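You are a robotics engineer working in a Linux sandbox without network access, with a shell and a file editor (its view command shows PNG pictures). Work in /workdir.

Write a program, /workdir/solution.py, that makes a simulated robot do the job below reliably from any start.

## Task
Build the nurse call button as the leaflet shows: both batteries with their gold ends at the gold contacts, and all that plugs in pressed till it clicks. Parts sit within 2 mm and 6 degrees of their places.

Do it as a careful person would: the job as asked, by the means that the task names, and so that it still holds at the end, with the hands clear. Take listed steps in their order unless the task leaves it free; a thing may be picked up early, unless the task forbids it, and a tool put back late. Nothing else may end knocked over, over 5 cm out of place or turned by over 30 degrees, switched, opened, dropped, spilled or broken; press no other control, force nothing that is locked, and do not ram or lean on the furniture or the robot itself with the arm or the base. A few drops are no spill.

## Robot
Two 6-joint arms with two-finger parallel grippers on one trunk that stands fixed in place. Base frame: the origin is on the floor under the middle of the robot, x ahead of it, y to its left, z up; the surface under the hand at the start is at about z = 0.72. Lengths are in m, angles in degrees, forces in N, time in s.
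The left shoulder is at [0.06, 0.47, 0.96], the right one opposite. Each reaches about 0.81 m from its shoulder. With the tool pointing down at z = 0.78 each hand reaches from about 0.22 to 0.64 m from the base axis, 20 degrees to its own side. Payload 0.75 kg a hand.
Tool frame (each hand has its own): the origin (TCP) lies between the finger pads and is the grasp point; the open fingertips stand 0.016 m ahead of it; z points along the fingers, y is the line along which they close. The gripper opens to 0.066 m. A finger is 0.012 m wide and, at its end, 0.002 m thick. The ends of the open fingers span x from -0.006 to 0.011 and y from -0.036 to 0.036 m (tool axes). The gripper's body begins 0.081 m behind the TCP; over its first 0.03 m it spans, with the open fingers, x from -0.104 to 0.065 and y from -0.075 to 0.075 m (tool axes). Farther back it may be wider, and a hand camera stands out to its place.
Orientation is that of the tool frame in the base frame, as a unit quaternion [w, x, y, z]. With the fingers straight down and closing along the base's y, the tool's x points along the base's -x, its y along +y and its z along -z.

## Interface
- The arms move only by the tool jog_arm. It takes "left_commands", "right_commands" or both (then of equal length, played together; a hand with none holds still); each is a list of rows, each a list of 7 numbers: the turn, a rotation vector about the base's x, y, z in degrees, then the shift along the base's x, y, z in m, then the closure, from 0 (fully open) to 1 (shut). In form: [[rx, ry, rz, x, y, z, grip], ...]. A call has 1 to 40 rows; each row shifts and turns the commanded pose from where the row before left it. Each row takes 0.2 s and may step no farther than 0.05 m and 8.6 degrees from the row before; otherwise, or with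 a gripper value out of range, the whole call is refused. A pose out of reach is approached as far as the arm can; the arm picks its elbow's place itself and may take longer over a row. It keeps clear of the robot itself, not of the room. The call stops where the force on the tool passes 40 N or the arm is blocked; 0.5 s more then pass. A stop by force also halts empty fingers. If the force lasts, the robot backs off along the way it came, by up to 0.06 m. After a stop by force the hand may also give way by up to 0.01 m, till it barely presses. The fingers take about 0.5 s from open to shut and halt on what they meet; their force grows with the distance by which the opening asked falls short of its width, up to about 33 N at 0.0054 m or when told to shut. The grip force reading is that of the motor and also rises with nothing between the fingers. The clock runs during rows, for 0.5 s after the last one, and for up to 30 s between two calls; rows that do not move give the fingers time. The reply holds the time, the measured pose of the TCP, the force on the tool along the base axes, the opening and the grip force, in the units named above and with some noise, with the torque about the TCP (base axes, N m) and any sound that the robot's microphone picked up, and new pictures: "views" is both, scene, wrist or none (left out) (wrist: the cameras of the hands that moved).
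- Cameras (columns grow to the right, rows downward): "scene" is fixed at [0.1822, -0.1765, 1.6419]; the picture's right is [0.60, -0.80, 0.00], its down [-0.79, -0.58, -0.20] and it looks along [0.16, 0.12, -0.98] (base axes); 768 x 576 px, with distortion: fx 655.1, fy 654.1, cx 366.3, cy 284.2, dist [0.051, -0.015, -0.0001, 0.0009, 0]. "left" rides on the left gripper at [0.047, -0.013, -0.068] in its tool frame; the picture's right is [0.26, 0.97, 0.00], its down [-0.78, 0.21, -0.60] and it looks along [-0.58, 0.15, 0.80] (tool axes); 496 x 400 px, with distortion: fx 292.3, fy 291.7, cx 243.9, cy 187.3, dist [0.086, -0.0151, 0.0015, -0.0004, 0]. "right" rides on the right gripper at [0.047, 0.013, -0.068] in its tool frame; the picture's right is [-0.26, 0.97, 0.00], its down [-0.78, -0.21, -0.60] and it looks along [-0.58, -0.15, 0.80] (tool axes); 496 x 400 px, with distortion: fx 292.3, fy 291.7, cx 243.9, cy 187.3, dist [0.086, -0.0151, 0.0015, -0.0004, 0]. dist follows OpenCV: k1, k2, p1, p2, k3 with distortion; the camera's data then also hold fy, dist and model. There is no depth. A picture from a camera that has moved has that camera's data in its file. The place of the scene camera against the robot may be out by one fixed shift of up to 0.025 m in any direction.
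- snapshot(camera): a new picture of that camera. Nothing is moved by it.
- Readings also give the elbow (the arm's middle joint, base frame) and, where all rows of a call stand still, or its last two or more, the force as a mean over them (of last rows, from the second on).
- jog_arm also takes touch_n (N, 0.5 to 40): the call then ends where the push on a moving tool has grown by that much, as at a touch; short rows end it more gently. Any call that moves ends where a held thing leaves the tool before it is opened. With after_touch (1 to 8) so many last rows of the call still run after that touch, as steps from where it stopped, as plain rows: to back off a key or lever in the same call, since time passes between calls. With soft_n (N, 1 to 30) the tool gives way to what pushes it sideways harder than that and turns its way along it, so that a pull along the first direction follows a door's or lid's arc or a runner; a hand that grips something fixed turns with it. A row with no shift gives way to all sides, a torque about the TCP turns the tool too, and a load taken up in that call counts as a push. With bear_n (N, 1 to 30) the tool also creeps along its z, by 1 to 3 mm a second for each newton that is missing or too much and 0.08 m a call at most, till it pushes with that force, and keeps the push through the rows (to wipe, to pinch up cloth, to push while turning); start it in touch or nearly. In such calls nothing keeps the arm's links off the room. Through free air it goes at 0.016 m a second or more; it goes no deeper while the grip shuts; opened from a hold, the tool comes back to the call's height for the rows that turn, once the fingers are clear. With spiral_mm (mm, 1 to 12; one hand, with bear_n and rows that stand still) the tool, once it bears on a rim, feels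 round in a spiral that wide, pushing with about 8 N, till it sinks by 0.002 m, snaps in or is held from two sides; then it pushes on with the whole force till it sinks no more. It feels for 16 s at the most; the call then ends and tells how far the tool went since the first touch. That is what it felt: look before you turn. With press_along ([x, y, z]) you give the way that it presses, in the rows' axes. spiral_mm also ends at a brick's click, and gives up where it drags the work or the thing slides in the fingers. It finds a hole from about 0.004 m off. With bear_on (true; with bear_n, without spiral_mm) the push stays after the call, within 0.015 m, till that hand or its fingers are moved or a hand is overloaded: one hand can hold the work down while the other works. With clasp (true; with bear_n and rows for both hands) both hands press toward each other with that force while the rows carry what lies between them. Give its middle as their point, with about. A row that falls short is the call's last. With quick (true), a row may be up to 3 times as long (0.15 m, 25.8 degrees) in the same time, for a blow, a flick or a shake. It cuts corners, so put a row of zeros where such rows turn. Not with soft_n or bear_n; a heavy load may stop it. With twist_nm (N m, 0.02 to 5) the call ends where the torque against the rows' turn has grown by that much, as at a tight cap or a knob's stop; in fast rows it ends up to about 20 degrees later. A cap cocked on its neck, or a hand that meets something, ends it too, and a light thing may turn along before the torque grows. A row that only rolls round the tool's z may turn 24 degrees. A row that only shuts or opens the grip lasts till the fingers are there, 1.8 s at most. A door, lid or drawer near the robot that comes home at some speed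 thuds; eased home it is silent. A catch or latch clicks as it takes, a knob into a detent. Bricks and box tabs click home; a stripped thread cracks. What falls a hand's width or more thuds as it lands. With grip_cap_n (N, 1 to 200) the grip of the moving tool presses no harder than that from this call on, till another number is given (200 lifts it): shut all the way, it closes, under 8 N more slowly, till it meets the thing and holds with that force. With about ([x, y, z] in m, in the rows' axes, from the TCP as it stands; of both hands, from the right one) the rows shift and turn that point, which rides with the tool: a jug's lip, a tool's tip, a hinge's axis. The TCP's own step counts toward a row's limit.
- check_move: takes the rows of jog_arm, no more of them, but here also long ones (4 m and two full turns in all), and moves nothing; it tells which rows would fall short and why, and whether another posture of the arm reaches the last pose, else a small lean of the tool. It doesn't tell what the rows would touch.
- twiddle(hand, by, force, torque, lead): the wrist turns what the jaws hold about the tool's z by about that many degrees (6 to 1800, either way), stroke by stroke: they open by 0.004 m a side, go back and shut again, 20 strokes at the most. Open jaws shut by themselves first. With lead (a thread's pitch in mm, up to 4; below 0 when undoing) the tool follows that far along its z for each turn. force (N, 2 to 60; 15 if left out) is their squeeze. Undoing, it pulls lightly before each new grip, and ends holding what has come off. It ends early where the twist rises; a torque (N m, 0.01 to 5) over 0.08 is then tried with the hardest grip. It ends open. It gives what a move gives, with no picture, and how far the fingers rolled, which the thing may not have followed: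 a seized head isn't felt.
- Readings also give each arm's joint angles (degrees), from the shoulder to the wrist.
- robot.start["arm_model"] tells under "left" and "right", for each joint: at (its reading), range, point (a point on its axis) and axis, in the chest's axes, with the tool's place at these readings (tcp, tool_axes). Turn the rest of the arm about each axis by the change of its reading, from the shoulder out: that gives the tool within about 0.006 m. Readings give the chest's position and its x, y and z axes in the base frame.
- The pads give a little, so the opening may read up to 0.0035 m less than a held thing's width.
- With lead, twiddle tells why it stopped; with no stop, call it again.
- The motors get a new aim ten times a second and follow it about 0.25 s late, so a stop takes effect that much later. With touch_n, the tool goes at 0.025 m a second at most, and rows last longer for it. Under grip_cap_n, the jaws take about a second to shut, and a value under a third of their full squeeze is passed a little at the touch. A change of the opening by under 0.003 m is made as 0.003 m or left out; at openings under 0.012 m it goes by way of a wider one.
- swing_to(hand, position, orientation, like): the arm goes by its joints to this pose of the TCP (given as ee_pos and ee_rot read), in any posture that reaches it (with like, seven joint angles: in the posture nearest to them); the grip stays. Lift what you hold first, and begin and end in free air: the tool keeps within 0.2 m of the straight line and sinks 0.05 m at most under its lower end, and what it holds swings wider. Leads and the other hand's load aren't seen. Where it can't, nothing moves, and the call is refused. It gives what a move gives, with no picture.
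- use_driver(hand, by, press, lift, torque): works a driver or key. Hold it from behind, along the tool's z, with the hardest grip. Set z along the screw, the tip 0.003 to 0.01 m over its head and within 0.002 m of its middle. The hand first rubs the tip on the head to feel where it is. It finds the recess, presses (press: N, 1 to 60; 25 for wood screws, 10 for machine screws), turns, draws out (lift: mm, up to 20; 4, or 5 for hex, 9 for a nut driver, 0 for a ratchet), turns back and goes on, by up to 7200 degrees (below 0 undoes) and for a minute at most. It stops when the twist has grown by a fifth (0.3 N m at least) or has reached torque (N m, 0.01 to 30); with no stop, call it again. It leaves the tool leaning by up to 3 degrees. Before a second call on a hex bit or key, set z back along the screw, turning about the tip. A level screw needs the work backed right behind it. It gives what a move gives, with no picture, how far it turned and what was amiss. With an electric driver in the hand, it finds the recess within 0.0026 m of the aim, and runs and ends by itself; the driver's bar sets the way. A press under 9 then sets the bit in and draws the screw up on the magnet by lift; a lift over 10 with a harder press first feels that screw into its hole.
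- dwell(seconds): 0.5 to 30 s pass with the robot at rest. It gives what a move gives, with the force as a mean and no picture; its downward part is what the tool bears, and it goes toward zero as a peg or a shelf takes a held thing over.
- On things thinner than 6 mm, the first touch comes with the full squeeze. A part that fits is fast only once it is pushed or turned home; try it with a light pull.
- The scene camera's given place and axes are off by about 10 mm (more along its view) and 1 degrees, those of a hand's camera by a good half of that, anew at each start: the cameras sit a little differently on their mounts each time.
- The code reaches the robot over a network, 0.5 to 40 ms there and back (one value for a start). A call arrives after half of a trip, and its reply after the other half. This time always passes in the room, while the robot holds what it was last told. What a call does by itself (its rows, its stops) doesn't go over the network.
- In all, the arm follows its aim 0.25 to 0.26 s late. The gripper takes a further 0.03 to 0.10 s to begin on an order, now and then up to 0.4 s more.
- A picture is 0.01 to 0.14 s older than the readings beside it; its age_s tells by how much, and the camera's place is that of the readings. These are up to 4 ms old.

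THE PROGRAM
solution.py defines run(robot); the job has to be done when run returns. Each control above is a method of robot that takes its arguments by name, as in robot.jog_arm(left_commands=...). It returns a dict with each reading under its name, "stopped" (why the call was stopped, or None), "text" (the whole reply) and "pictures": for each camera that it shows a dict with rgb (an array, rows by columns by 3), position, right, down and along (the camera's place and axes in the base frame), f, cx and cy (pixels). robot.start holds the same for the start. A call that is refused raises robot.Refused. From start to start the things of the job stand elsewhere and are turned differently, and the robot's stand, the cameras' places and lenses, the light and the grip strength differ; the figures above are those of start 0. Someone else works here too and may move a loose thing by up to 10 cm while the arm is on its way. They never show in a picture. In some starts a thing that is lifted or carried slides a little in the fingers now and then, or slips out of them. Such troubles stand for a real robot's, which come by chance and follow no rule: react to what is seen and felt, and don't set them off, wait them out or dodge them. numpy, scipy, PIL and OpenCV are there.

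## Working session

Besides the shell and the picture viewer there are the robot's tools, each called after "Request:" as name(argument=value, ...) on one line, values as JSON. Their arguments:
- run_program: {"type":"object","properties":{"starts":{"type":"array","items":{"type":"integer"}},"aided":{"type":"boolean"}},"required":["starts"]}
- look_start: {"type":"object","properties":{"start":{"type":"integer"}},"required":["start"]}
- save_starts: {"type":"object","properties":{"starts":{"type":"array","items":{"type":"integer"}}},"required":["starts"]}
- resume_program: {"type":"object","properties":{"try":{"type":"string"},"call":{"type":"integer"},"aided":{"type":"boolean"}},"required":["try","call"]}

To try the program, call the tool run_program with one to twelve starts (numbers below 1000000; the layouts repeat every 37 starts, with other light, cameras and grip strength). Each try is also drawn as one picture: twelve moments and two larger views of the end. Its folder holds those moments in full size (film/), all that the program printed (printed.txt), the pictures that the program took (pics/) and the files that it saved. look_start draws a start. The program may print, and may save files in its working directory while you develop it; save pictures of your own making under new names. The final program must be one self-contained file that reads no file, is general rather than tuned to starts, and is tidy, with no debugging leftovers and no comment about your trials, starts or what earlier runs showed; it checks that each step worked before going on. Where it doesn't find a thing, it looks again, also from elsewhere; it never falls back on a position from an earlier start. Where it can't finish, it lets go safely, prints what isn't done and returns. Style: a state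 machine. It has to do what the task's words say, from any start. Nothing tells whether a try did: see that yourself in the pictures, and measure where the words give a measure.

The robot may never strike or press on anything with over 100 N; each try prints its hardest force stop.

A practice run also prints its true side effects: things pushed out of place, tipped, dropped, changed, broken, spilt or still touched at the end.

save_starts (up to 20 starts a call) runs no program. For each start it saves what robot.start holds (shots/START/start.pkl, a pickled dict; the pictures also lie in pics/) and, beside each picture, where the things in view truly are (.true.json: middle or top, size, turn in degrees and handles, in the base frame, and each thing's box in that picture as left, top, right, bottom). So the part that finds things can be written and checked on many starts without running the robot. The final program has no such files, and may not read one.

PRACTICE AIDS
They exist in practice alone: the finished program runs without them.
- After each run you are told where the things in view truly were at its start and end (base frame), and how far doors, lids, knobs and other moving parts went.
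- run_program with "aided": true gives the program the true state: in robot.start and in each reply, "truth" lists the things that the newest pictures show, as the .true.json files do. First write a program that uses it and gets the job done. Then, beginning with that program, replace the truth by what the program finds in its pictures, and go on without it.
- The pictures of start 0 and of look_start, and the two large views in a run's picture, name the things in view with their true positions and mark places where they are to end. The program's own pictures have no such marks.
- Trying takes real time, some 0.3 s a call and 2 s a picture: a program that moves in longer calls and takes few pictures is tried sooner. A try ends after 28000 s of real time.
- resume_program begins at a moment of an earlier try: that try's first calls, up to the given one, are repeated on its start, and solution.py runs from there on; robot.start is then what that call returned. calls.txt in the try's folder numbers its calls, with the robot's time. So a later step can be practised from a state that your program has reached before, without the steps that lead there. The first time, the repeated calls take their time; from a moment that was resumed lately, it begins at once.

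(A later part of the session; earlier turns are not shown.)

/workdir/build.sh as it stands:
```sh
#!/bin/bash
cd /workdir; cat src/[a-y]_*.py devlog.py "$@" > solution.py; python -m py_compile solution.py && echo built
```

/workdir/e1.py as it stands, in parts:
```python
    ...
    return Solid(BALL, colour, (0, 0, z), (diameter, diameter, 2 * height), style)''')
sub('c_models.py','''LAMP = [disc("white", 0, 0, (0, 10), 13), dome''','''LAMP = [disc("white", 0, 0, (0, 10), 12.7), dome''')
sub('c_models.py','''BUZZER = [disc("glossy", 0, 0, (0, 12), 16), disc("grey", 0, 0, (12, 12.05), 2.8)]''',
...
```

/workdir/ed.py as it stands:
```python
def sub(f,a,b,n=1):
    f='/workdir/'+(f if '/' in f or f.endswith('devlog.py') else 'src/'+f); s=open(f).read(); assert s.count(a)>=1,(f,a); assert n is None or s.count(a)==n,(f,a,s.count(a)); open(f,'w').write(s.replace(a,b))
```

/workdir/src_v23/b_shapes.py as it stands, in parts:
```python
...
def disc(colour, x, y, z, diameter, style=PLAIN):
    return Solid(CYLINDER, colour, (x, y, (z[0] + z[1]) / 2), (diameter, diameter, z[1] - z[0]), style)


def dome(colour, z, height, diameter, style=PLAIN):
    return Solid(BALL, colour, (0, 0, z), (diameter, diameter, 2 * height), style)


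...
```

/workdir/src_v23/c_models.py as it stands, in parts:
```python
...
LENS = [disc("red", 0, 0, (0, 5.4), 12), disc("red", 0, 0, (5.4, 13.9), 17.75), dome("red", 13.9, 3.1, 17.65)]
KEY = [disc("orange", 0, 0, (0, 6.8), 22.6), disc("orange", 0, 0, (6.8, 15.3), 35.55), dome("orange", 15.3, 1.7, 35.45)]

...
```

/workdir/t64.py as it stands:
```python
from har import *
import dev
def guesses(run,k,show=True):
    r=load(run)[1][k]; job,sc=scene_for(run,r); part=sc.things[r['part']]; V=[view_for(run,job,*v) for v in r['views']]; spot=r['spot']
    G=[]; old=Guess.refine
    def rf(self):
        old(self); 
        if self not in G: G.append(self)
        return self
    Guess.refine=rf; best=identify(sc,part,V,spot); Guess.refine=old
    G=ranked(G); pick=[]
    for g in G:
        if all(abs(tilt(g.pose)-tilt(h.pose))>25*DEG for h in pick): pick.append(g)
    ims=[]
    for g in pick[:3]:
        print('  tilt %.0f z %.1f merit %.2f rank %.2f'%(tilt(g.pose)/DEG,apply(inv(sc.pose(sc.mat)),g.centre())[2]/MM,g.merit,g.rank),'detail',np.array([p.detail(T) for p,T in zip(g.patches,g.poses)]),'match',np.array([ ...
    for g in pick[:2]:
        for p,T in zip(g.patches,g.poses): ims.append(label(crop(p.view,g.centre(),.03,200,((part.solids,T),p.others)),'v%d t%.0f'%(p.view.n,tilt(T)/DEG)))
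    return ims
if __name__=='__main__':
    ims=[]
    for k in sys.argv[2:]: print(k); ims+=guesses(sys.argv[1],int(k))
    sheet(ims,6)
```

```bash
cd /workdir && cp -r src src_v23 && cat src/f_arm.py
```

```text
# ---------------------------------------------------------------- the arms

UPPER_ARM, FOREARM, HAND = np.array([0.05955, 0, 0.3]), 0.3, 0.1998
DOWN = np.diag([-1.0, 1.0, -1.0])
JOINT_LOW, JOINT_HIGH = np.array([[-150, -60, 24, -125, 16, -168], [150, 67, 165, 125, 120, 168]]) * DEG
JOINT_SPARE = np.array([5, 1.3, 3, 10, 2, 2]) * DEG
JOINT_ERROR = np.array([0.9, 0.5, 0.5, 2.3, 1.0, 3.2]) * DEG
JOINT_SLACK = np.array([0.06, 0.05, 0.05, 0.2, 0.2, 0.2]) * DEG
STIFFNESS = np.array([43, 265, 227, 10, 37, 10.0])
LEARNING = np.array([0.5, 0.4, 0.15, 0.1, 0.05, 0.1])
JOINT_SETS = np.array([(1, 1, 0, 0, 1, 0), (1, 1, 0, 1, 1, 1), (1, 1, 1, 1, 1, 1)])
LEAST_STEP = np.array([0.03, 0.05, 0.1, 0.2, 0.3, 0.3]) * DEG


class Trouble(Exception):
    """A step that did not work out; the job decides how to go on."""


class Slip(Trouble):
    """The held part has left the fingers."""


def arm_pose(shoulder, q, jacobian=False):
    turns = [rot_z(q[0])]
    for rot, angle in zip((rot_y, rot_y, rot_z, rot_y, rot_z), q[1:]):
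        turns.append(turns[-1] @ rot(angle))
    elbow = shoulder + turns[1] @ UPPER_ARM
    wrist = elbow + turns[2][:, 2] * FOREARM
    T = pose(wrist + turns[5][:, 2] * HAND, turns[5])
    if not jacobian:
        return T
    axes = np.array([turn[:, k] for turn, k in zip(turns, (2, 1, 1, 2, 1, 2))])
    return np.c_[np.cross(axes, T[:3, 3] - np.array([shoulder, shoulder, elbow, wrist, wrist, wrist])), axes].T


def arm_joints(shoulder, T):
    """The elbow-up joint angles for one tool pose or a stack of them; the arm is stretched where it falls short."""
    R = T[..., :3, :3]
    x, y, z = np.moveaxis(T[..., :3, 3] - R[..., 2] * HAND - shoulder, -1, 0)
    upper, crank = norm(UPPER_ARM), np.arctan2(UPPER_ARM[0], UPPER_ARM[2])
    bend = np.arccos(np.clip((x * x + y * y + z * z - upper ** 2 - FOREARM ** 2) / (2 * upper * FOREARM), -1, 1))
    waist = np.arctan2(y, x)
    lift = np.arctan2(np.hypot(x, y), z) - np.arctan2(FOREARM * np.sin(bend), upper + FOREARM * np.cos(bend))
    c, s, cp, sp = np.cos(waist), np.sin(waist), np.cos(lift + bend), np.sin(lift + bend)
    M = np.stack([np.stack(row, -1) for row in ((c * cp, s * cp, -sp), (-s, c, 0 * c), (c * sp, s * sp, cp))], -2) @ R
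    return np.stack([waist, lift - crank, bend + crank, np.arctan2(M[..., 1, 2], M[..., 0, 2]),
                     np.arccos(np.clip(M[..., 2, 2], -1, 1)), np.arctan2(M[..., 2, 1], -M[..., 2, 0])], -1)


def sag(q):
    """How far each joint's command must lie from it to bear the arm's weight."""
    upper, fore = np.sin(q[1] + 0.196), np.sin(q[1] + q[2])
    return np.array([0, 0.4 - 0.44 * upper - 1.48 * fore, -0.5 * fore, 0, 0, 0]) * DEG


def friction(q):
    """How much farther it must lie to make the joint move."""
    return np.array([0.25, 0.31 + 0.55 * abs(np.sin(q[1] + 0.196)), 0.33, 0.14, 0.14, 0.25]) * DEG


class Arm:
    """One arm: where its tool and camera truly are, and moves that make up for its soft, sticky joints."""

    def __init__(self, rig, side):
        self.rig, self.side, self.belief = rig, side, rig.belief
        start = rig.robot.start
        self.shoulder = start["chest position"] + start["arm_model"][side]["point"][1] @ np.array(start["chest axes"])
        self.keys = [(side, name) for name in ("stand", "errors", "slack", "mount")]
        self.stand, self.errors, self.slack, self.mount = self.keys
        self.belief.define(self.stand, lambda: pose(self.shoulder), [], spread((2.5, 2, 1.5), (0.2, 0.25, 0.1)))
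        self.belief.define(self.errors, lambda: np.zeros(6), [], np.diag(JOINT_ERROR ** 2))
        self.belief.define(self.slack, lambda: np.zeros(6), [], np.diag(JOINT_SLACK ** 2))
        self.joints = None
        self.read(start)
        mount = inv(self.reading) @ View(start["pictures"][side]).read
        self.belief.define(self.mount, lambda: mount, [], spread((4.5, 4.5, 6), 0.5))
        self.command, self.anchored = self.reading, False
        self.opening, self.held = WIDEST, None
        self.drag, self.lead, self.urge = np.zeros(6), np.zeros((2, 6)), np.zeros(6)
        self.berth, self.calibrations = 4 * MM, 0
        self.purple = np.array([4.36, 0.01, 0.49], np.float32)

    def read(self, reply):
        w, x, y, z = reply[self.side + "_ee_rot"]
        self.reading = pose(reply[self.side + "_ee_pos"], Rotation.from_quat((x, y, z, w)).as_matrix())
        joints = arm_joints(self.shoulder, self.reading)
        if self.joints is not None:
            self.belief.fade(self.slack, np.exp(-np.abs(joints - self.joints) / (12 * DEG)), JOINT_SLACK)
        self.joints, self.gap = joints, reply[self.side + "_finger_gap"]

    def error(self):
        return self.belief.value[self.errors] + self.belief.value[self.slack]

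    def tool(self, joints=None):
        """Where the tool truly is, or would be at other joint readings."""
        return self.belief.value[self.stand] @ arm_pose(0, (self.joints if joints is None else joints) + self.error())

    def camera(self):
        return self.tool() @ self.belief.value[self.mount]

    def solve(self, T):
        """The joint readings at which the tool truly has the pose T."""
        return arm_joints(0, inv(self.belief.value[self.stand]) @ T) - self.error()

    def reach(self, T):
        """The same, kept within the joints' ranges."""
        return np.clip(self.solve(T), JOINT_LOW - JOINT_SPARE, JOINT_HIGH + JOINT_SPARE)

    def anchor(self, T):
        """Swings to a pose in free air, which also tells exactly what the arm is commanded to do."""
        q = self.reach(T) + sag(self.reach(T))
        command = arm_pose(self.shoulder, q)
        x, y, z, w = Rotation.from_matrix(command[:3, :3]).as_quat()
        like = q / DEG * ((-1, 1, 1, -1, 1, -1) if self.side == "left" else 1)
        reply = self.rig.call("swing_to", hand=self.side, position=command[:3, 3].tolist(),
                              orientation=np.array([w, x, y, z]).tolist(), like=np.insert(like, 2, 0).tolist())
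        self.command, self.anchored, self.drag = command, True, np.zeros(6)
        self.heed(reply)

    def heed(self, reply):
        """Raises what went wrong in a move; what the arm is commanded to do is then known only roughly."""
        short = "out of reach" in reply["text"]
        if not short and not reply["stopped"]:
            return
        self.command = arm_pose(self.shoulder, self.joints + sag(self.joints))
        self.anchored, self.drag = False, np.zeros(6)
        if "robot's body" in reply["text"]:
            self.berth += 2 * MM
        if self.held and "left the tool" in (reply["stopped"] or ""):
            raise Slip(f"the part slipped out of the {self.side} hand")
        raise Trouble(f"the {self.side} arm " + ("fell short" if short else "was stopped"))

    def send(self, commands, openings=None):
        """Plays joint commands as rows, split where a step would be too long."""
        rows, q = [], arm_joints(self.shoulder, self.command)
        for k, target in enumerate(commands):
            self.opening = self.opening if openings is None else openings[k]
            closure = float(np.clip(1 - self.opening / WIDEST, 0, 1))
            for n in range(1, 99):
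                poses = [self.command] + [arm_pose(self.shoulder, q + (target - q) * (i + 1) / n) for i in range(n)]
                steps = np.array([gap(b, a) for a, b in zip(poses, poses[1:])])
                if norm(steps[:, :3]).max() < 0.045 and norm(steps[:, 3:]).max() < 8.3 * DEG:
                    break
            rows += [[*(step[3:] / DEG).tolist(), *step[:3].tolist(), closure] for step in steps]
            self.command, q = poses[-1], target
        for first in range(0, len(rows), 40):
            self.heed(self.rig.call("jog_arm", views="none", **{self.side + "_commands": rows[first:first + 40]}))

    def drive(self, q, push=0):
        """The command that brings the joints to q against weight and friction, and pushes down with `push` newtons."""
        lead = friction(q) + np.where(self.drag > 0, *self.lead)
        return q + sag(q) + lead * self.drag + self.urge - arm_pose(self.shoulder, q, True)[2] * push / STIFFNESS

    def follow(self, path, rest=1):
        """Moves through a list of joint readings."""
        commands, last, self.urge = [], self.joints, np.zeros(6)
        for q in path:
            self.drag = np.clip(self.drag + (q - last) / (0.1 * DEG), -1, 1)
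            commands.append(self.drive(q))
            last = q
        self.send(commands + commands[-1:] * rest)

    def line(self, T, step=0.012):
        """Joint readings along the straight way to the pose T."""
        here = self.tool()
        way = gap(T, here)
        n = int(max(norm(way[:3]) / step, norm(way[3:]) / (6 * DEG))) + 1
        return [self.reach(nudge(here, way * (k + 1) / n)) for k in range(n)]

    def move(self, T, step=0.012):
        self.follow(self.line(T, step))

    def rise(self, height):
        self.move(raised(self.tool(), height), 0.006)

    def correct(self, T):
        """One small step toward the pose T; returns the joint readings aimed at. The arm aims its elbow and its
        rolls coarsely, so they are left at rest where the other joints will do, and the elbow is urged on by what
        it has lately missed."""
        here, weights = self.tool(), 1 / np.r_[np.full(3, 0.1 * MM), np.full(3, 0.9 * DEG)]
        miss = gap(T @ pose(FINGERTIP), here @ pose(FINGERTIP)) * weights
        J = arm_pose(self.shoulder, self.joints + self.error(), True)
        J[:3] += np.cross(J[3:].T, here[:3, :3] @ FINGERTIP).T
        for used in JOINT_SETS:
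            A = J * weights[:, None] * used
            step = np.linalg.solve(A.T @ A + np.eye(6) / (10 * DEG) ** 2, A.T @ miss)
            if norm(A @ step - miss) < 1:
                break
        goal = np.clip(self.joints + step, JOINT_LOW - JOINT_SPARE, JOINT_HIGH + JOINT_SPARE)
        self.drag = np.where(np.abs(step) > LEAST_STEP, np.sign(step), 0)
        self.send([self.drive(q) for q in (self.joints, goal, goal)])
        self.urge[2] = 0.7 * self.urge[2] + 0.5 * (goal - self.joints)[2]
        return goal

    def settle(self, T, tolerance, tries=12, upward=0.25):
        """Corrects until the fingertips are where the pose T puts them, learning each joint's friction in either
        direction on the way; returns the miss that is left. A miss in height counts by the share `upward`."""
        lead = self.lead
        for attempt in range(tries + 1):
            miss = apply(T - self.tool(), FINGERTIP)
            near = norm(miss * (1, 1, upward)) < tolerance * (1 + attempt / 6 + (attempt / 9) ** 4)
            if attempt == tries or near and norm(gap(T, self.tool())[3:]) < 1.2 * DEG:
                break
            lesson = (self.correct(T) - self.joints) * LEARNING * np.array([self.drag > 0, -1.0 * (self.drag < 0)])
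            self.lead = np.clip(self.lead + np.clip(lesson, -0.2 * DEG, 0.2 * DEG), -0.4 * DEG, 0.5 * DEG)
        if norm(miss) > 2.5 * MM:
            self.lead = lead
        return miss

    def descend(self, T, height):
        """Goes down to that height over the pose T in short steps, so that the wrist cannot run ahead of the arm."""
        for _ in range(int((self.tool() - T)[2, 3] / (2 * MM)) + 1):
            left = apply(self.tool() - T, FINGERTIP)[2] - height
            if left < MM:
                break
            self.correct(raised(T, height + max(left - 2 * MM, 0)))

    def press(self, T, height, forces, enough, play=1.5 * MM):
        """Goes down to that height over the pose T and pushes on, harder step by step, keeping the wrist from
        bending and giving way sideways by `play`, until the fingertips' trail about T is `enough`; then takes the
        force off. Returns the trail."""
        bend, trail = np.zeros(6), np.zeros((0, 3))
        try:
            self.descend(T, height)
            for force in forces:
                trail = np.vstack([trail, apply(self.tool() - T, FINGERTIP)])
                if enough(trail):
                    break
                off = self.tool()[:3, 3] - T[:3, 3]
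                level = pose(T[:3, 3] + np.r_[np.clip(off[:2], -play, play), off[2]], T[:3, :3])
                bend[3:] = np.clip(bend + 0.6 * (self.reach(level) - self.joints), -3 * DEG, 3 * DEG)[3:]
                self.drag = np.sign(self.reach(raised(level, -MM)) - self.reach(level)) * (1, 1, 1, 0, 0, 0)
                command = self.drive(self.reach(raised(level, -MM)), force) + bend
                command = np.clip(command, JOINT_LOW - 2 * JOINT_SPARE, JOINT_HIGH + 2 * JOINT_SPARE)
                self.send([(command + arm_joints(self.shoulder, self.command)) / 2] + [command] * 3)
        except Slip:
            raise
        except Trouble:
            pass
        self.drag = np.zeros(6)
        self.send([self.drive(self.joints, 2)] * 2)
        return trail

    def grip(self, opening, pace=0.0032):
        steps = np.linspace(self.opening, opening, max(int(abs(opening - self.opening) / pace), 1) + 1)[1:]
        self.send([arm_joints(self.shoulder, self.command)] * (len(steps) + 1), [*steps, opening])


class Rig:
    """The robot: passes calls on, keeps both arms' readings and counts the clicks that it hears."""

    def __init__(self, robot):
        self.robot, self.belief, self.clicks = robot, Belief(), 0
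        self.arms = [Arm(self, side) for side in ("left", "right")]

    def call(self, control, **arguments):
        try:
            reply = getattr(self.robot, control)(**arguments)
        except self.robot.Refused as refusal:
            raise Trouble(f"{control} was refused: {refusal}") from refusal
        for arm in self.arms:
            if arm.side + "_ee_pos" in reply:
                arm.read(reply)
        self.clicks += any(word in str(reply.get("heard")) for word in ("snap", "click"))
        return reply
```

```bash
cd /workdir && export OMP_NUM_THREADS=1 OPENBLAS_NUM_THREADS=1 && ./build.sh && grep -n "key" runs/046_start175/log.txt | grep "id[0-9]" | sed -n 1,60p | cut -c1-190; time python t64.py 046_start175 184 189 191 193 195 198
```

```text
built
54:  81     id37 key [5] merit 1.93 odd 0.30 sure 0 U[227.5  41.9  10.8] tilt 54 yaw -10 | err [-0.5  1.9  2.8] tilt 0 yaw -180 1.3s
69: 100     id49 key [6] merit 2.29 odd 0.00 sure 1 U[227.9  39.3   8.6] tilt 0 yaw 90 | err [-0.1 -0.7  0.6] tilt 0 yaw -180 1.3s
139: 191     id99 key [11, 12, 13] none 0.0s
292: 423     id145 key [36, 37, 38] none 0.0s
525: 792     id161 key [73] merit 2.28 odd 0.00 sure 1 U[229.7  41.7   8.1] tilt 1 yaw 90 | err [1.7 1.7 0.1] tilt 0 yaw -180 1.9s
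1182:1873     id179 key [186] merit 2.43 odd 0.00 sure 1 U[228.8  40.    8.5] tilt 0 yaw 90 | err [0.8 1.  0.5] tilt 0 yaw -180 1.7s
1208:1915     id180 key [191] merit 2.35 odd 0.00 sure 1 U[  72.6 -129.7    8.3] tilt 0 yaw 90 | err [0.6 0.3 0.3] tilt 0 yaw -135 1.6s
1231:1947     id181 key [195] none 0.0s
1232:1947     id182 key [195] merit 2.35 odd 0.00 sure 1 U[ 113.5 -155.3    7. ] tilt 1 yaw 90 | err [-1.5  0.7 -1. ] tilt 180 yaw -118 1.9s
1238:1953     id183 key [196] merit 1.62 odd 0.15 sure 1 U[ 115.3 -156.2    9.2] tilt 180 yaw 90 | err [ 0.3 -0.2  1.2] tilt 180 yaw -118 1.6s
1243:1976     id184 key [196, 197, 198] merit 2.15 odd 0.00 sure 1 U[ 114.7 -155.2    5.9] tilt 1 yaw 89 | err [-0.3  0.8 -2.1] tilt 180 yaw -118 5.0s
1456:2310     id185 key [233] merit 1.31 odd 0.00 sure 1 U[-8.4  6.  40.6] tilt 1 yaw 90 | err [-0.4  1.   0.6] tilt 170 yaw -31 1.7s
1610:2508     id186 key [260] merit 2.03 odd 0.00 sure 1 U[-17.2  -4.1  39.2] tilt 1 yaw 90 | err [-0.2 -1.1 -0.8] tilt 170 yaw -94 1.3s
1760:2736     id187 key [288] merit 0.92 odd 0.15 sure 1 U[-157.  -114.8   10.1] tilt 180 yaw 90 | err [ 1.  -1.8  2.1] tilt 180 yaw -177 1.7s
1766:2749     id188 key [288, 289, 290] merit 1.48 odd 0.15 sure 1 U[-157.  -114.    11.6] tilt 179 yaw 90 | err [ 1.  -1.   3.6] tilt 180 yaw -177 4.2s
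1792:2799     id189 key [295] merit 2.20 odd 0.00 sure 1 U[  86.1 -125.5    8.1] tilt 0 yaw 90 | err [0.1 1.5 0.1] tilt 180 yaw -106 1.9s
1999:3103     id190 key [329] merit 1.82 odd 0.25 sure 0 U[-18.9  -3.4  38.3] tilt 11 yaw 148 | err [-0.9 -0.4 -1.7] tilt 169 yaw -73 1.5s
2006:3134     id191 key [329, 330, 331] merit 1.89 odd 0.25 sure 0 U[-18.9  -3.5  37.8] tilt 11 yaw 120 | err [-0.9 -0.5 -2.2] tilt 169 yaw -73 6.5s
2179:3350     id192 key [359] merit 1.15 odd 0.30 sure 0 U[-13.6  -4.5  39.4] tilt 162 yaw 145 | err [ 1.4 -1.5 -0.6] tilt 176 yaw -49 1.4s
2187:3382     id193 key [359, 360, 361] merit 1.96 odd 0.00 sure 1 U[-15.   -3.6  37.2] tilt 4 yaw 89 | err [ 0.  -0.6 -2.8] tilt 176 yaw -49 5.1s
2284:3518     id194 key [376] merit 1.78 odd 0.15 sure 1 U[-16.3  -4.   42.1] tilt 180 yaw 90 | err [ 0.7 -0.   2.1] tilt 171 yaw -32 1.7s
2292:3531     id195 key [376, 377, 378] merit 2.11 odd 0.25 sure 0 U[-17.3  -3.8  38.1] tilt 10 yaw 143 | err [-0.3  0.2 -1.9] tilt 171 yaw -32 4.8s
2412:3668     id196 key [393] merit 2.22 odd 0.00 sure 1 U[-19.8  -4.4  39.8] tilt 1 yaw 90 | err [ 0.2  0.6 -0.2] tilt 174 yaw -18 1.7s
2479:3738     id197 key [405] merit 1.25 odd 0.30 sure 0 U[-150.6 -123.    14.3] tilt 174 yaw 31 | err [0.4 0.  6.3] tilt 180 yaw 148 1.5s
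2483:3751     id198 key [405, 406, 407] merit 1.99 odd 0.00 sure 1 U[-150.7 -122.4    6.6] tilt 0 yaw 90 | err [ 0.3  0.6 -1.4] tilt 180 yaw 148 4.6s
2523:3807     id200 key [418] merit 1.58 odd 0.30 sure 0 U[-151.4 -123.    11.2] tilt 159 yaw 175 | err [-0.4  0.   3.2] tilt 180 yaw 148 1.5s
2546:3867     id201 key [424] merit 2.21 odd 0.00 sure 1 U[-150.2 -122.7    9. ] tilt 0 yaw 90 | err [0.8 0.3 1. ] tilt 180 yaw 148 1.4s
2603:3990     id202 key [439] merit 1.37 odd 0.00 sure 1 U[-145.9 -118.3    8.9] tilt 0 yaw 90 | err [5.1 4.7 0.9] tilt 180 yaw 148 2.4s
2645:4085     id203 key [450] merit 1.81 odd 0.15 sure 1 U[-150.2 -122.1    9.8] tilt 180 yaw 90 | err [0.8 0.9 1.8] tilt 180 yaw 148 1.4s
2695:4188     id204 key [462] merit 1.62 odd 0.00 sure 1 U[-148.7 -121.4    9. ] tilt 1 yaw 90 | err [2.3 1.6 1. ] tilt 180 yaw 148 1.5s
2706:4210     id205 key [464] merit 1.79 odd 0.15 sure 1 U[-149.5 -121.6    9.2] tilt 179 yaw 90 | err [1.5 1.4 1.2] tilt 180 yaw 148 1.3s
2718:4231     id206 key [467] merit 2.02 odd 0.00 sure 1 U[-150.1 -122.3    9.2] tilt 0 yaw 90 | err [0.9 0.7 1.2] tilt 180 yaw 148 1.4s
2781:4336     id207 key [483] merit 2.28 odd 0.00 sure 1 U[-149.4 -121.9    9. ] tilt 0 yaw 90 | err [1.6 1.1 1. ] tilt 180 yaw 148 2.1s
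2814:4403     id208 key [492] merit 2.32 odd 0.00 sure 1 U[-148.6 -121.2    9.1] tilt 0 yaw 90 | err [2.4 1.8 1.1] tilt 180 yaw 148 1.5s
2836:4447     id209 key [497] merit 1.72 odd 0.15 sure 1 U[-150.8 -122.7    9.8] tilt 180 yaw 90 | err [0.2 0.3 1.8] tilt 180 yaw 148 1.6s
2853:4464     id210 key [501] merit 1.89 odd 0.00 sure 1 U[-147.4 -126.2    9.4] tilt 1 yaw 90 | err [ 3.6 -3.2  1.4] tilt 180 yaw 148 1.7s
184
  tilt 1 z 7.0 merit 2.15 rank 2.33 detail [0.   0.24 0.28] match [2.91 2.83 2.75]
  tilt 180 z 12.0 merit 1.76 rank 2.22 detail [0.68 0.31 0.38] match [2.72 2.5  2.49]
  tilt 152 z 11.2 merit 1.25 rank 1.51 detail [0.57 0.08 0.13] match [2.55 2.28 2.32]
189
  tilt 0 z 7.7 merit 2.20 rank 2.35 detail [0.15] match [2.95]
  tilt 179 z 9.6 merit 1.64 rank 2.05 detail [0.41] match [2.74]
  tilt 57 z 8.1 merit 1.42 rank 1.54 detail [0.13] match [2.83]
191
  tilt 11 z 37.0 merit 1.89 rank 2.22 detail [0.33 0.32 0.35] match [2.8  2.82 2.77]
  tilt 169 z 42.2 merit 1.44 rank 1.89 detail [0.42 0.52 0.42] match [2.55 2.59 2.54]
  tilt 80 z 39.4 merit 1.04 rank 1.09 detail [ 0.05 -0.05  0.17] match [2.41 2.17 2.31]
193
  tilt 4 z 36.7 merit 1.96 rank 2.19 detail [0.   0.37 0.31] match [2.81 2.83 2.76]
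  tilt 177 z 41.8 merit 1.35 rank 1.84 detail [0.69 0.48 0.29] match [2.7  2.66 2.46]
  tilt 60 z 37.7 merit 1.02 rank 1.17 detail [0.27 0.1  0.1 ] match [2.71 1.37 2.49]
195
  tilt 10 z 37.5 merit 2.11 rank 2.26 detail [0.   0.28 0.17] match [2.86 2.78 2.82]
  tilt 169 z 42.3 merit 1.63 rank 2.11 detail [0.62 0.35 0.47] match [2.57 2.46 2.59]
  tilt 91 z 43.5 merit 0.42 rank 0.57 detail [0.11 0.11 0.22] match [1.14 1.67 2.06]
198
  tilt 0 z 5.4 merit 2.00 rank 2.19 detail [0.   0.26 0.33] match [2.62 2.8  2.83]
  tilt 180 z 10.4 merit 1.52 rank 2.03 detail [0.56 0.46 0.52] match [2.15 2.64 2.62]
  tilt 152 z 10.9 merit 1.05 rank 1.29 detail [0.15 0.16 0.42] match [2.17 2.37 2.45]
real	0m33.022s
user	0m32.080s
sys	0m0.316s
```

```bash
cd /workdir && export OMP_NUM_THREADS=1 OPENBLAS_NUM_THREADS=1 && cat har.py | head -60; python - <<'E'
from ed import sub
sub('c_models.py','KEY = [disc("orange", 0, 0, (0, 6.8), 22.6), disc("orange", 0, 0, (6.8, 15.3), 35.55), dome("orange", 15.3, 1.7, 35.45)]','KEY = [disc("orange", 0, 0, (0, 5.2), 23.7), disc("orange", 0, 0, (5.2, 14), 35.8), dome("orange", 14, 3, 35.7)]')
E
./build.sh; time python t64.py 046_start175 184 189 191 193 195 198
```

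```text
from dev import *
from cal4 import shots2
class R: pass
_jobs={}
_runs={}
def load(run):
    if run not in _runs: _runs[run]=shots2(run)
    return _runs[run]
def scene_for(run,rec):
    """A Scene as it was at a record (IDS or SHOTS entry)."""
    r=R(); r.start=pickle.load(open('shots/0/start.pkl','rb')); job=Job(r); sc=job.scene
    P=rec['poses']; sc.begin(P[0]); sc.leaflet.place=inv(P[0])@P[1]
    for i,T in P.items():
        if i>=2: sc.put(sc.things[i],T,spread(1,1))
    for i in rec['seated']: sc.things[i].seated=True
    return job,sc
def view_for(run,job,n,local=None):
    S,I=load(run); s=S[n]; sc=job.scene; v=View(picture(s['file'])); v.n=n
    arm=v.arm=job.rig.arms[s['side']=='right']; sc.belief.value[arm.mount]=inv(s['tool'])@s['camera']
    v.local=inv(s['poses'][0])@s['camera'] if local is None else local
    v.camera=sc.pose(sc.mat)@v.local; v.fingers=finger_solids(s['gap']); tool=v.camera@inv(sc.belief.value[arm.mount])
    v.hide([(v.fingers,tool)]); v.read_colours(sc.bodies(),s['purple']); v.hide([(v.fingers,tool),(LEAFLET,sc.pose(sc.leaflet))]); v.tool=tool
    return v
def true_place(rec,sc,name):
    b=rec['truth']['back'][0]; U=pose((*b['centre'][:2],.729),rot_z(b['yaw']*DEG))
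    return [(apply(sc.pose(sc.back)@inv(U),t['centre']),t['tilt'],t['yaw']-b['yaw']) for t in rec['truth'].get(name,[])]
def crop(v,c,r,size=150,draw_=None):
    px=v.project(c); w=max(int(r*v.focal[0]/norm(c-v.camera[:3,3])),8); s=size/(2*w)
    M=np.array([[s,0,size/2-s*px[0]],[0,s,size/2-s*px[1]]]); im=cv2.warpAffine(v.rgb[...,::-1],M,(size,size),flags=cv2.INTER_CUBIC)
    im=(255*(im/np.percentile(v.rgb,99.5)).clip(0,1)**.7).astype(np.uint8).copy()
    if draw_:
        e=Edges(v,[draw_[0]],draw_[1],3)
        if len(e.points):
            o,g=e.search(v,2)
            for p,ok in zip(e.pixels,(abs(o)<1.2)&(g>.15)): q=M@np.r_[p,1]; cv2.circle(im,(int(q[0]*16),int(q[1]*16)),12,(0,255,0) if ok else (0,0,255),-1,cv2.LINE_AA,4)
    return im
def label(im,*t):
    for k,x in enumerate(t): cv2.putText(im,x,(2,11+12*k),0,.38,(0,255,255),1,cv2.LINE_AA)
    return im
def sheet(ims,cols,f='v/a.png'):
    ims=list(ims); ims+= [0*ims[0]]*(-len(ims)%cols)
    if os.path.exists(f): os.remove(f)
    cv2.imwrite(f,np.vstack([np.hstack(ims[i:i+cols]) for i in range(0,len(ims),cols)]))
RUNS=sorted(r for r in os.listdir('runs') if r>='012')
built
184
  tilt 1 z 7.7 merit 2.15 rank 2.33 detail [0.   0.24 0.29] match [2.9  2.82 2.76]
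  tilt 179 z 9.9 merit 1.78 rank 2.23 detail [0.7  0.29 0.38] match [2.68 2.57 2.52]
  tilt 152 z 10.2 merit 1.20 rank 1.45 detail [0.6  0.03 0.13] match [2.6  2.22 2.25]
189
  tilt 0 z 7.8 merit 2.20 rank 2.35 detail [0.15] match [2.95]
  tilt 180 z 8.6 merit 1.68 rank 2.11 detail [0.43] match [2.75]
  tilt 45 z 6.6 merit 1.65 rank 1.65 detail [0.] match [2.95]
191
  tilt 11 z 37.9 merit 1.89 rank 2.24 detail [0.33 0.34 0.37] match [2.82 2.8  2.78]
  tilt 169 z 40.9 merit 1.47 rank 1.89 detail [0.38 0.44 0.42] match [2.61 2.63 2.59]
  tilt 140 z 34.6 merit 0.79 rank 1.18 detail [0.31 0.39 0.47] match [2.38 1.59 2.26]
193
  tilt 4 z 37.5 merit 1.94 rank 2.17 detail [0.   0.34 0.34] match [2.8  2.81 2.76]
  tilt 163 z 39.2 merit 1.42 rank 1.85 detail [0.58 0.43 0.29] match [2.68 2.5  2.41]
  tilt 62 z 37.7 merit 1.04 rank 1.23 detail [0.3  0.13 0.14] match [2.7  1.37 2.48]
195
  tilt 168 z 40.4 merit 1.68 rank 2.26 detail [0.84 0.41 0.49] match [2.6  2.49 2.56]
  tilt 10 z 38.2 merit 2.10 rank 2.25 detail [0.   0.32 0.12] match [2.86 2.77 2.8 ]
  tilt 91 z 42.5 merit 0.48 rank 0.63 detail [0.14 0.1  0.2 ] match [1.31 1.86 2.04]
198
  tilt 1 z 6.2 merit 2.00 rank 2.22 detail [0.   0.31 0.33] match [2.63 2.81 2.83]
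  tilt 180 z 8.3 merit 1.54 rank 2.06 detail [0.59 0.44 0.54] match [2.19 2.69 2.64]
  tilt 132 z 3.9 merit 0.89 rank 1.02 detail [0.29 0.07 0.05] match [2.3  1.97 2.03]
real	0m35.626s
user	0m33.833s
sys	0m0.275s
```

View /workdir/v/a.png

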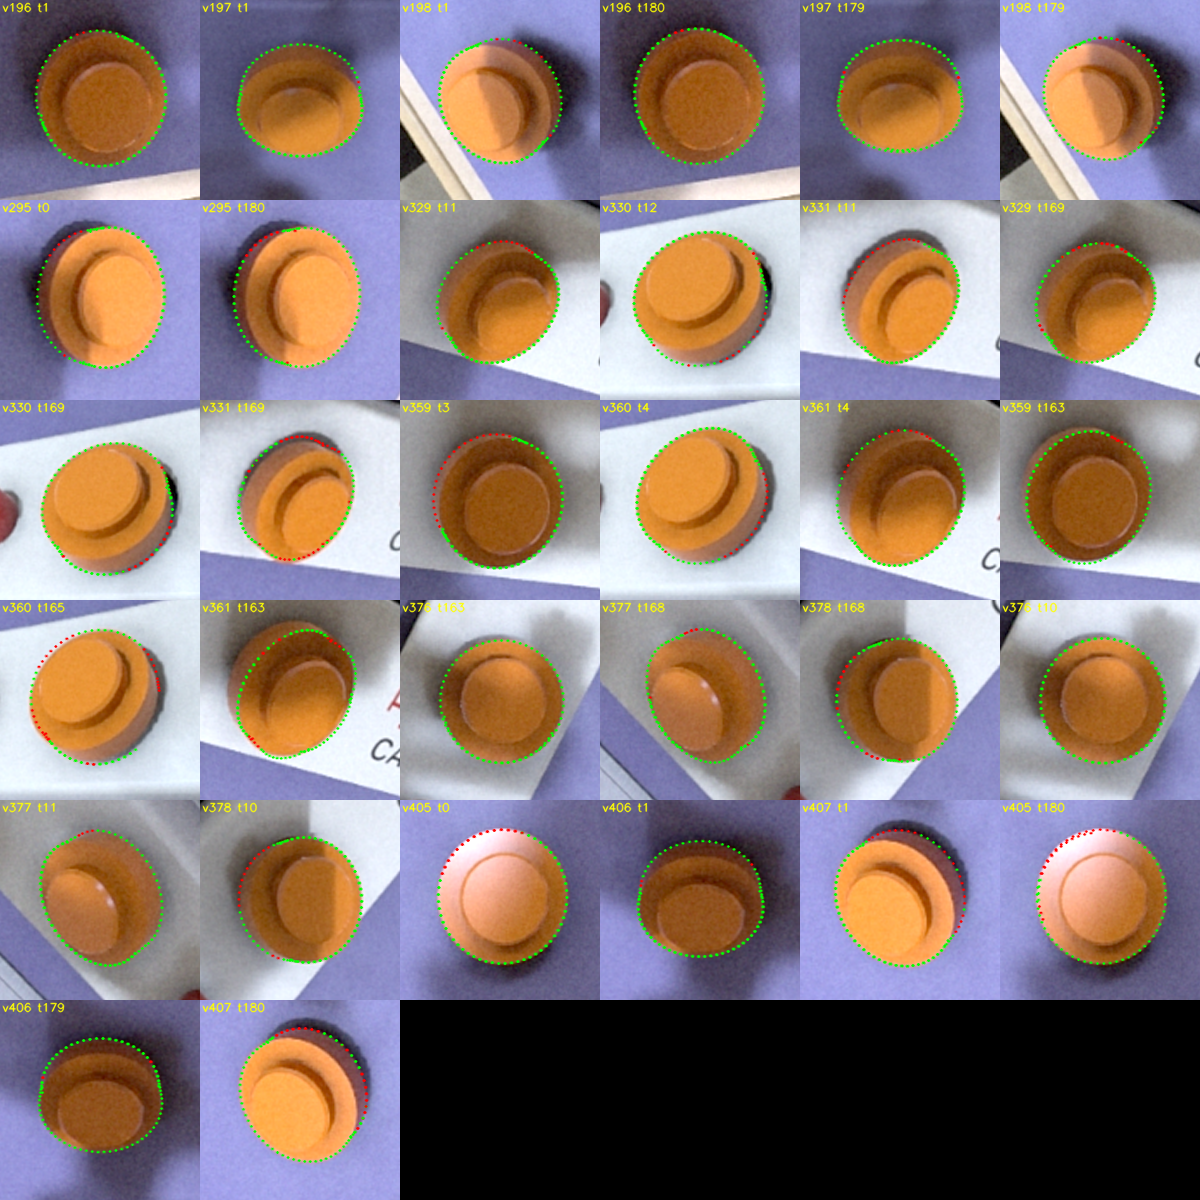

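```bash
cd /workdir && cat src/d_view.py
```

```text
# ---------------------------------------------------------------- pictures and fitting shapes to them

class View:
    """One picture with its lens, the camera's pose as best known, and what the fingers hide."""

    def __init__(self, picture):
        self.rgb = np.asarray(picture["rgb"])[..., :3].astype(np.float32)
        self.height, self.width = self.rgb.shape[:2]
        self.focal = np.array([picture["f"], picture.get("fy", picture["f"])])
        self.centre = np.array([picture["cx"], picture["cy"]])
        self.lens = np.array(picture.get("dist", np.zeros(5)), float)
        axes = np.array([picture["right"], picture["down"], picture["along"]]).T
        self.read = pose(picture["position"], Rotation.from_matrix(axes).as_matrix())
        self.camera = self.read
        self.hidden = np.zeros((self.height, self.width), np.uint8)

    def project(self, points, camera=None):
        p = apply(inv(self.camera if camera is None else camera), points)
        x, y = np.moveaxis(np.clip(p[..., :2] / np.maximum(p[..., 2:], 1e-4), -1.6, 1.6), -1, 0)
        k1, k2, p1, p2 = self.lens[:4]
        r = x * x + y * y
        radial = 1 + k1 * r + k2 * r * r
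        bent = (x * radial + 2 * p1 * x * y + p2 * (r + 2 * x * x), y * radial + p1 * (r + 2 * y * y) + 2 * p2 * x * y)
        return np.stack(bent, -1) * self.focal + self.centre

    def rays(self, pixels):
        K = np.array([[self.focal[0], 0, self.centre[0]], [0, self.focal[1], self.centre[1]], [0, 0, 1]])
        flat = cv2.undistortPoints(np.asarray(pixels, float).reshape(-1, 1, 2), K, self.lens)[:, 0]
        return unit(np.c_[flat, np.ones(len(flat))]) @ self.camera[:3, :3].T

    def shows(self, pixels, margin=2):
        u, v = np.moveaxis(np.rint(pixels).astype(int), -1, 0)
        inside = (u >= margin) & (u < self.width - margin) & (v >= margin) & (v < self.height - margin)
        return inside & (self.hidden[np.clip(v, 0, self.height - 1), np.clip(u, 0, self.width - 1)] == 0)

    def sample(self, pixels, image=None):
        image = self.rgb if image is None else image
        return cv2.remap(image, pixels.astype(np.float32), None, cv2.INTER_LINEAR, borderMode=cv2.BORDER_REPLICATE)

    def sees(self, points, bodies, margin=8):
        """Which of the points lie in the picture with nothing before them."""
        ways = points - self.camera[:3, 3]
        clear = cast(bodies, self.camera[:3, 3], unit(ways))[0] > norm(ways) - 3 * MM
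        return clear & (ways @ self.camera[:3, 2] > 0) & self.shows(self.project(points), margin)

    def render(self, bodies):
        """Every second pixel of every second row: where it is, and the point and the paint that it should show."""
        pixels = np.stack(np.meshgrid(np.arange(0.5, self.width, 2), np.arange(0.5, self.height, 2)), -1)
        rays, shape = self.rays(pixels), pixels.shape[:2]
        depth, paint = cast(bodies, self.camera[:3, 3], rays)
        points = self.camera[:3, 3] + rays * np.minimum(depth, 9)[:, None]
        return pixels, points.reshape(*shape, 3), paint.reshape(shape)

    def hide(self, bodies):
        met = (self.render(bodies)[2] >= 0).astype(np.uint8)
        self.hidden = cv2.dilate(cv2.resize(met, (self.width, self.height)), np.ones((7, 7)))

    def read_colours(self, bodies, purple):
        """Rates how unlike each paint each pixel is, from 0 to 1. The light is taken from the work board, whose tint
        is returned (`purple` where too little of it shows). Work board and table are matched patch by patch, and
        the table is warmer the deeper it lies in the shade."""
        pixels, points, paint = self.render(bodies)
        tint = tints(self.rgb)
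        small, near = self.sample(pixels, tint), self.shows(pixels) & (norm(points - self.camera[:3, 3]) < 0.5)
        grounds = [cv2.erode((near & (paint == k)).astype(np.uint8), np.ones((3, 3))) > 0 for k in range(2)]
        if grounds[0].sum() > 2000:
            purple = np.median(small[grounds[0]], 0)
        grain, tint = (1.5 / np.exp(tint[..., 0])) ** 2, tint - purple
        window = (int(0.035 * self.focal[0] / max(self.camera[2, 3] - TABLE_HEIGHT, 0.1)),) * 2
        self.unlike = np.zeros((len(TINTS), self.height, self.width), np.float32)
        for k, (dark, bright, *chroma) in enumerate(TINTS):
            usual, width = np.array(chroma[::2]), np.array(chroma[1::2])
            off = tint[..., 1:] - usual
            if k == PAINT["table"]:
                off -= SHADE * np.clip(0.1 - tint[..., :1], -0.4, 1.2)
            if k < 2:
                sample = self.sample(pixels, off)
                weight = (grounds[k] & (norm(sample / width) < (3, 5)[k])).astype(np.float32)
                shift = cv2.blur(sample * weight[..., None], window) / (cv2.blur(weight, window)[..., None] + 0.005)
                off -= cv2.resize(shift, (self.width, self.height))
            off = (off ** 2 / (width ** 2 + grain[..., None])).sum(2)
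            off += ((tint[..., 0] - np.clip(tint[..., 0], dark, bright)) / 0.2) ** 2
            self.unlike[k] = np.minimum(off / 10, 1)
        return purple

    def evidence(self, pixels, behind):
        """How much these pixels speak for each paint, from -1 to 1, against the paints expected `behind`."""
        u, v = np.moveaxis(np.rint(pixels).astype(int), -1, 0)
        u, v = np.clip(u, 0, self.width - 1), np.clip(v, 0, self.height - 1)
        unlike = self.unlike[:, v, u]
        return (np.minimum(unlike[:2].min(0), self.unlike[behind, v, u]) - unlike) * self.shows(pixels, 0)


class Edges:
    """Where the targets' outlines should show: points, picture normals and the colour step along each normal."""

    def __init__(self, view, targets, others, spacing):
        eye = view.camera[:3, 3]
        found = [np.zeros((0, 8))]
        for solids, T in targets:
            for solid in solids:
                if solid.style != MUTE:
                    frame = T @ solid.frame
                    far = max(norm(frame[:3, 3] - eye), 0.07)
                    p, t = outline(solid, apply(inv(T), eye), spacing * far / view.focal[0])
                    found.append(np.c_[apply(frame, p * solid.half), unit(t * solid.half) @ frame[:3, :3].T,
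                                       np.tile((solid.paint, solid.style), (len(p), 1))])
        found = np.vstack(found)
        found = found[view.shows(view.project(found[:, :3]), 4) & ((found[:, :3] - eye) @ view.camera[:3, 2] > 0.02)]
        X, tangent, (own, style) = found[:, :3], found[:, 3:6], found[:, 6:].astype(int).T
        ray, far = unit(X - eye), norm(X - eye)
        across = unit(np.cross(ray, tangent)) / view.focal[0] * np.where(style == DRAWN, 2, 1.2)[:, None]
        depth, paint = cast(targets + others, eye, unit(np.vstack([ray - across, ray + across])))
        depth, paint = depth.reshape(2, -1), paint.reshape(2, -1)
        keep = (depth.max(0) > far - np.where(style == HOLLOW, 9, 1.5) * MM) & (depth.min(0) < far + 4 * MM)
        keep &= (paint >= 0).all(0) & (norm(np.cross(ray, tangent)) > 0.25)
        keep &= np.where(style == DRAWN, paint[0] == paint[1],
                         (paint == own).any(0) & ((paint[0] != paint[1]) | (style == SHINY)))
        step = LOG_COLOUR[np.where(style == DRAWN, own, paint[1])] - LOG_COLOUR[paint[0]]
        outward = np.where(style == DRAWN, 0, np.sign(depth[1].clip(0, 9) - depth[0].clip(0, 9)))
        self.points, self.step, self.style = X[keep], step[keep], style[keep]
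        self.outward = (outward * (paint[0] != paint[1]))[keep]
        self.pixels = view.project(self.points)
        normal = unit(view.project(self.points + 1e-4 * tangent[keep]) - self.pixels)[:, ::-1] * (1, -1)
        beside = view.project(self.points + 0.1 * across[keep]) - self.pixels
        self.normals = normal * np.sign((normal * beside).sum(1))[:, None]

    def search(self, view, reach):
        """Looks along each normal for the expected step or line; returns its offset in pixels and its strength."""
        k = 2 if reach <= 6 else 1
        offsets = np.arange(-reach - 3, reach + 3.01, 1 / k)
        line = self.pixels[:, None] + offsets[:, None] * self.normals[:, None]
        drawn, shiny = (self.style == DRAWN)[:, None], (self.style == SHINY)[:, None]
        side = (self.normals[:, ::-1] * (1, -1) * np.where(shiny, 1.5, 0.7))[:, None]
        strips = np.array([view.sample(line + side * step) for step in range(-2, 3)])
        profile = strips.mean(0)
        logs = np.log(profile + 12)
        weight = self.step - 0.6 * self.step.mean(1, keepdims=True)
        weight /= np.maximum((weight * self.step).sum(1, keepdims=True), 0.04)
        level = (logs * weight[:, None]).sum(2)
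        ridge = level - np.maximum(np.roll(level, 2 * k, 1), np.roll(level, -2 * k, 1))
        rise = np.where(drawn, ridge, np.roll(level, -k, 1) - np.roll(level, k, 1))
        along = norm(np.log((strips[3] + strips[4] + 24) / (strips[0] + strips[1] + 24)))
        contrast = 2.4 * norm(np.roll(logs, -k, 1) - np.roll(logs, k, 1)) - 1.2 * along - 0.03
        rise = np.where(shiny, np.minimum(contrast, 0.8), np.minimum(rise, 1.5))
        rise[~view.shows(line, 0) | (np.abs(offsets) > reach)] = 0
        best = np.argmax(rise * (1 - 0.5 * (offsets / (reach + 1)) ** 2), 1)
        best = np.clip(best, 3 * k, len(offsets) - 1 - 3 * k)
        rows = np.arange(len(best))
        near = best[:, None] + np.arange(-2 * k, 2 * k + 1)
        colours = profile[rows[:, None], near]
        slope = (np.diff(colours, axis=1) * unit(colours[:, -1] - colours[:, 0])[:, None]).sum(2)
        bright = (colours[:, 1:] + colours[:, :-1]).sum(2)
        peak = np.where(drawn, bright - bright.min(1, keepdims=True), slope)
        peak = np.maximum(peak - 0.4 * peak.max(1, keepdims=True), 0) + 1e-9
        return (peak * (offsets[near][:, 1:] - 0.5 / k)).sum(1) / peak.sum(1), rise[rows, best]


class Fit:
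    """A fitted frame and what the picture alone says of it, rated by how strong the edge is at each expected point
    and by how many pixels it misses that point."""

    def __init__(self, frame, information=np.zeros((6, 6)), strengths=np.zeros(0), misses=np.zeros(0)):
        self.frame, self.information = frame, information
        closeness = 2.5 * np.exp(-(misses / 1.2) ** 2) - 1
        self.agreement = (np.clip((strengths - 0.08) / 0.15, 0, 1) * closeness - 0.5).sum()
        strengths = strengths * (np.abs(misses) < 1.2)
        self.found, self.expected = int((strengths > 0.15).sum()), len(strengths)
        self.support = self.found / max(self.expected, 1)
        self.merit = np.minimum(strengths, 0.7).sum() * self.support + 1e-6 * self.expected


def fit(view, solids, others, frame, prior, reaches=(5, 3, 2), spacing=3.0, start=None):
    """Moves the solids' frame until their edges meet the picture's.

    `prior` is the information matrix that ties the frame to where it was; the search begins at `start`. A seventh
    unknown takes up how much blur swells or shrinks the whole outline.
    """
    current = frame if start is None else start
    tie = np.diag(np.full(7, 1 / 0.2 ** 2))
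    tie[:6, :6] = prior
    for reach in reaches:
        edges = Edges(view, [(solids, current)], others, spacing)
        X = edges.points
        if len(X) < 8:
            return Fit(current)
        offset, strength = edges.search(view, reach)
        pull = ((view.project(X + 1e-5 * np.eye(3)[:, None]) - edges.pixels) * edges.normals).sum(2).T / 1e-5
        J = np.c_[pull, np.cross(X - current[:3, 3], pull), edges.outward]
        trust = np.clip((strength - 0.08) / 0.25, 0, 1) / (0.5 ** 2 * max(1, len(X) / 40))
        away, change = np.r_[gap(current, frame), 0], np.zeros(7)
        for scale in np.geomspace(reach * 1.2, max(0.8, reach * 0.25), 6):
            weight = trust / (1 + ((offset - J @ change) / scale) ** 2) ** 2
            H = (J.T * weight) @ J
            change = np.linalg.solve(H + tie, J.T @ (weight * offset) - tie @ away)
        current = nudge(current, change[:6])
    information = H[:6, :6] - np.outer(H[6, :6], H[6, :6]) / (H[6, 6] + tie[6, 6])
    return Fit(current, information, strength, offset - J @ change)


def spread(shift, turn):
    """The covariance of independent errors: shifts in mm and turns in degrees, one or three of each."""
    return np.diag(np.r_[np.ones(3) * shift * MM, np.ones(3) * turn * DEG] ** 2)


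def tints(rgb):
    """Each pixel's brightness, red against green, and blue against yellow, as logarithms."""
    mix = np.array([[1 / 3, 1 / 3, 1 / 3], [1, -1, 0], [-0.5, -0.5, 1]], np.float32)
    return np.log(cv2.GaussianBlur(rgb, (0, 0), 0.8) + 4) @ mix.T
```

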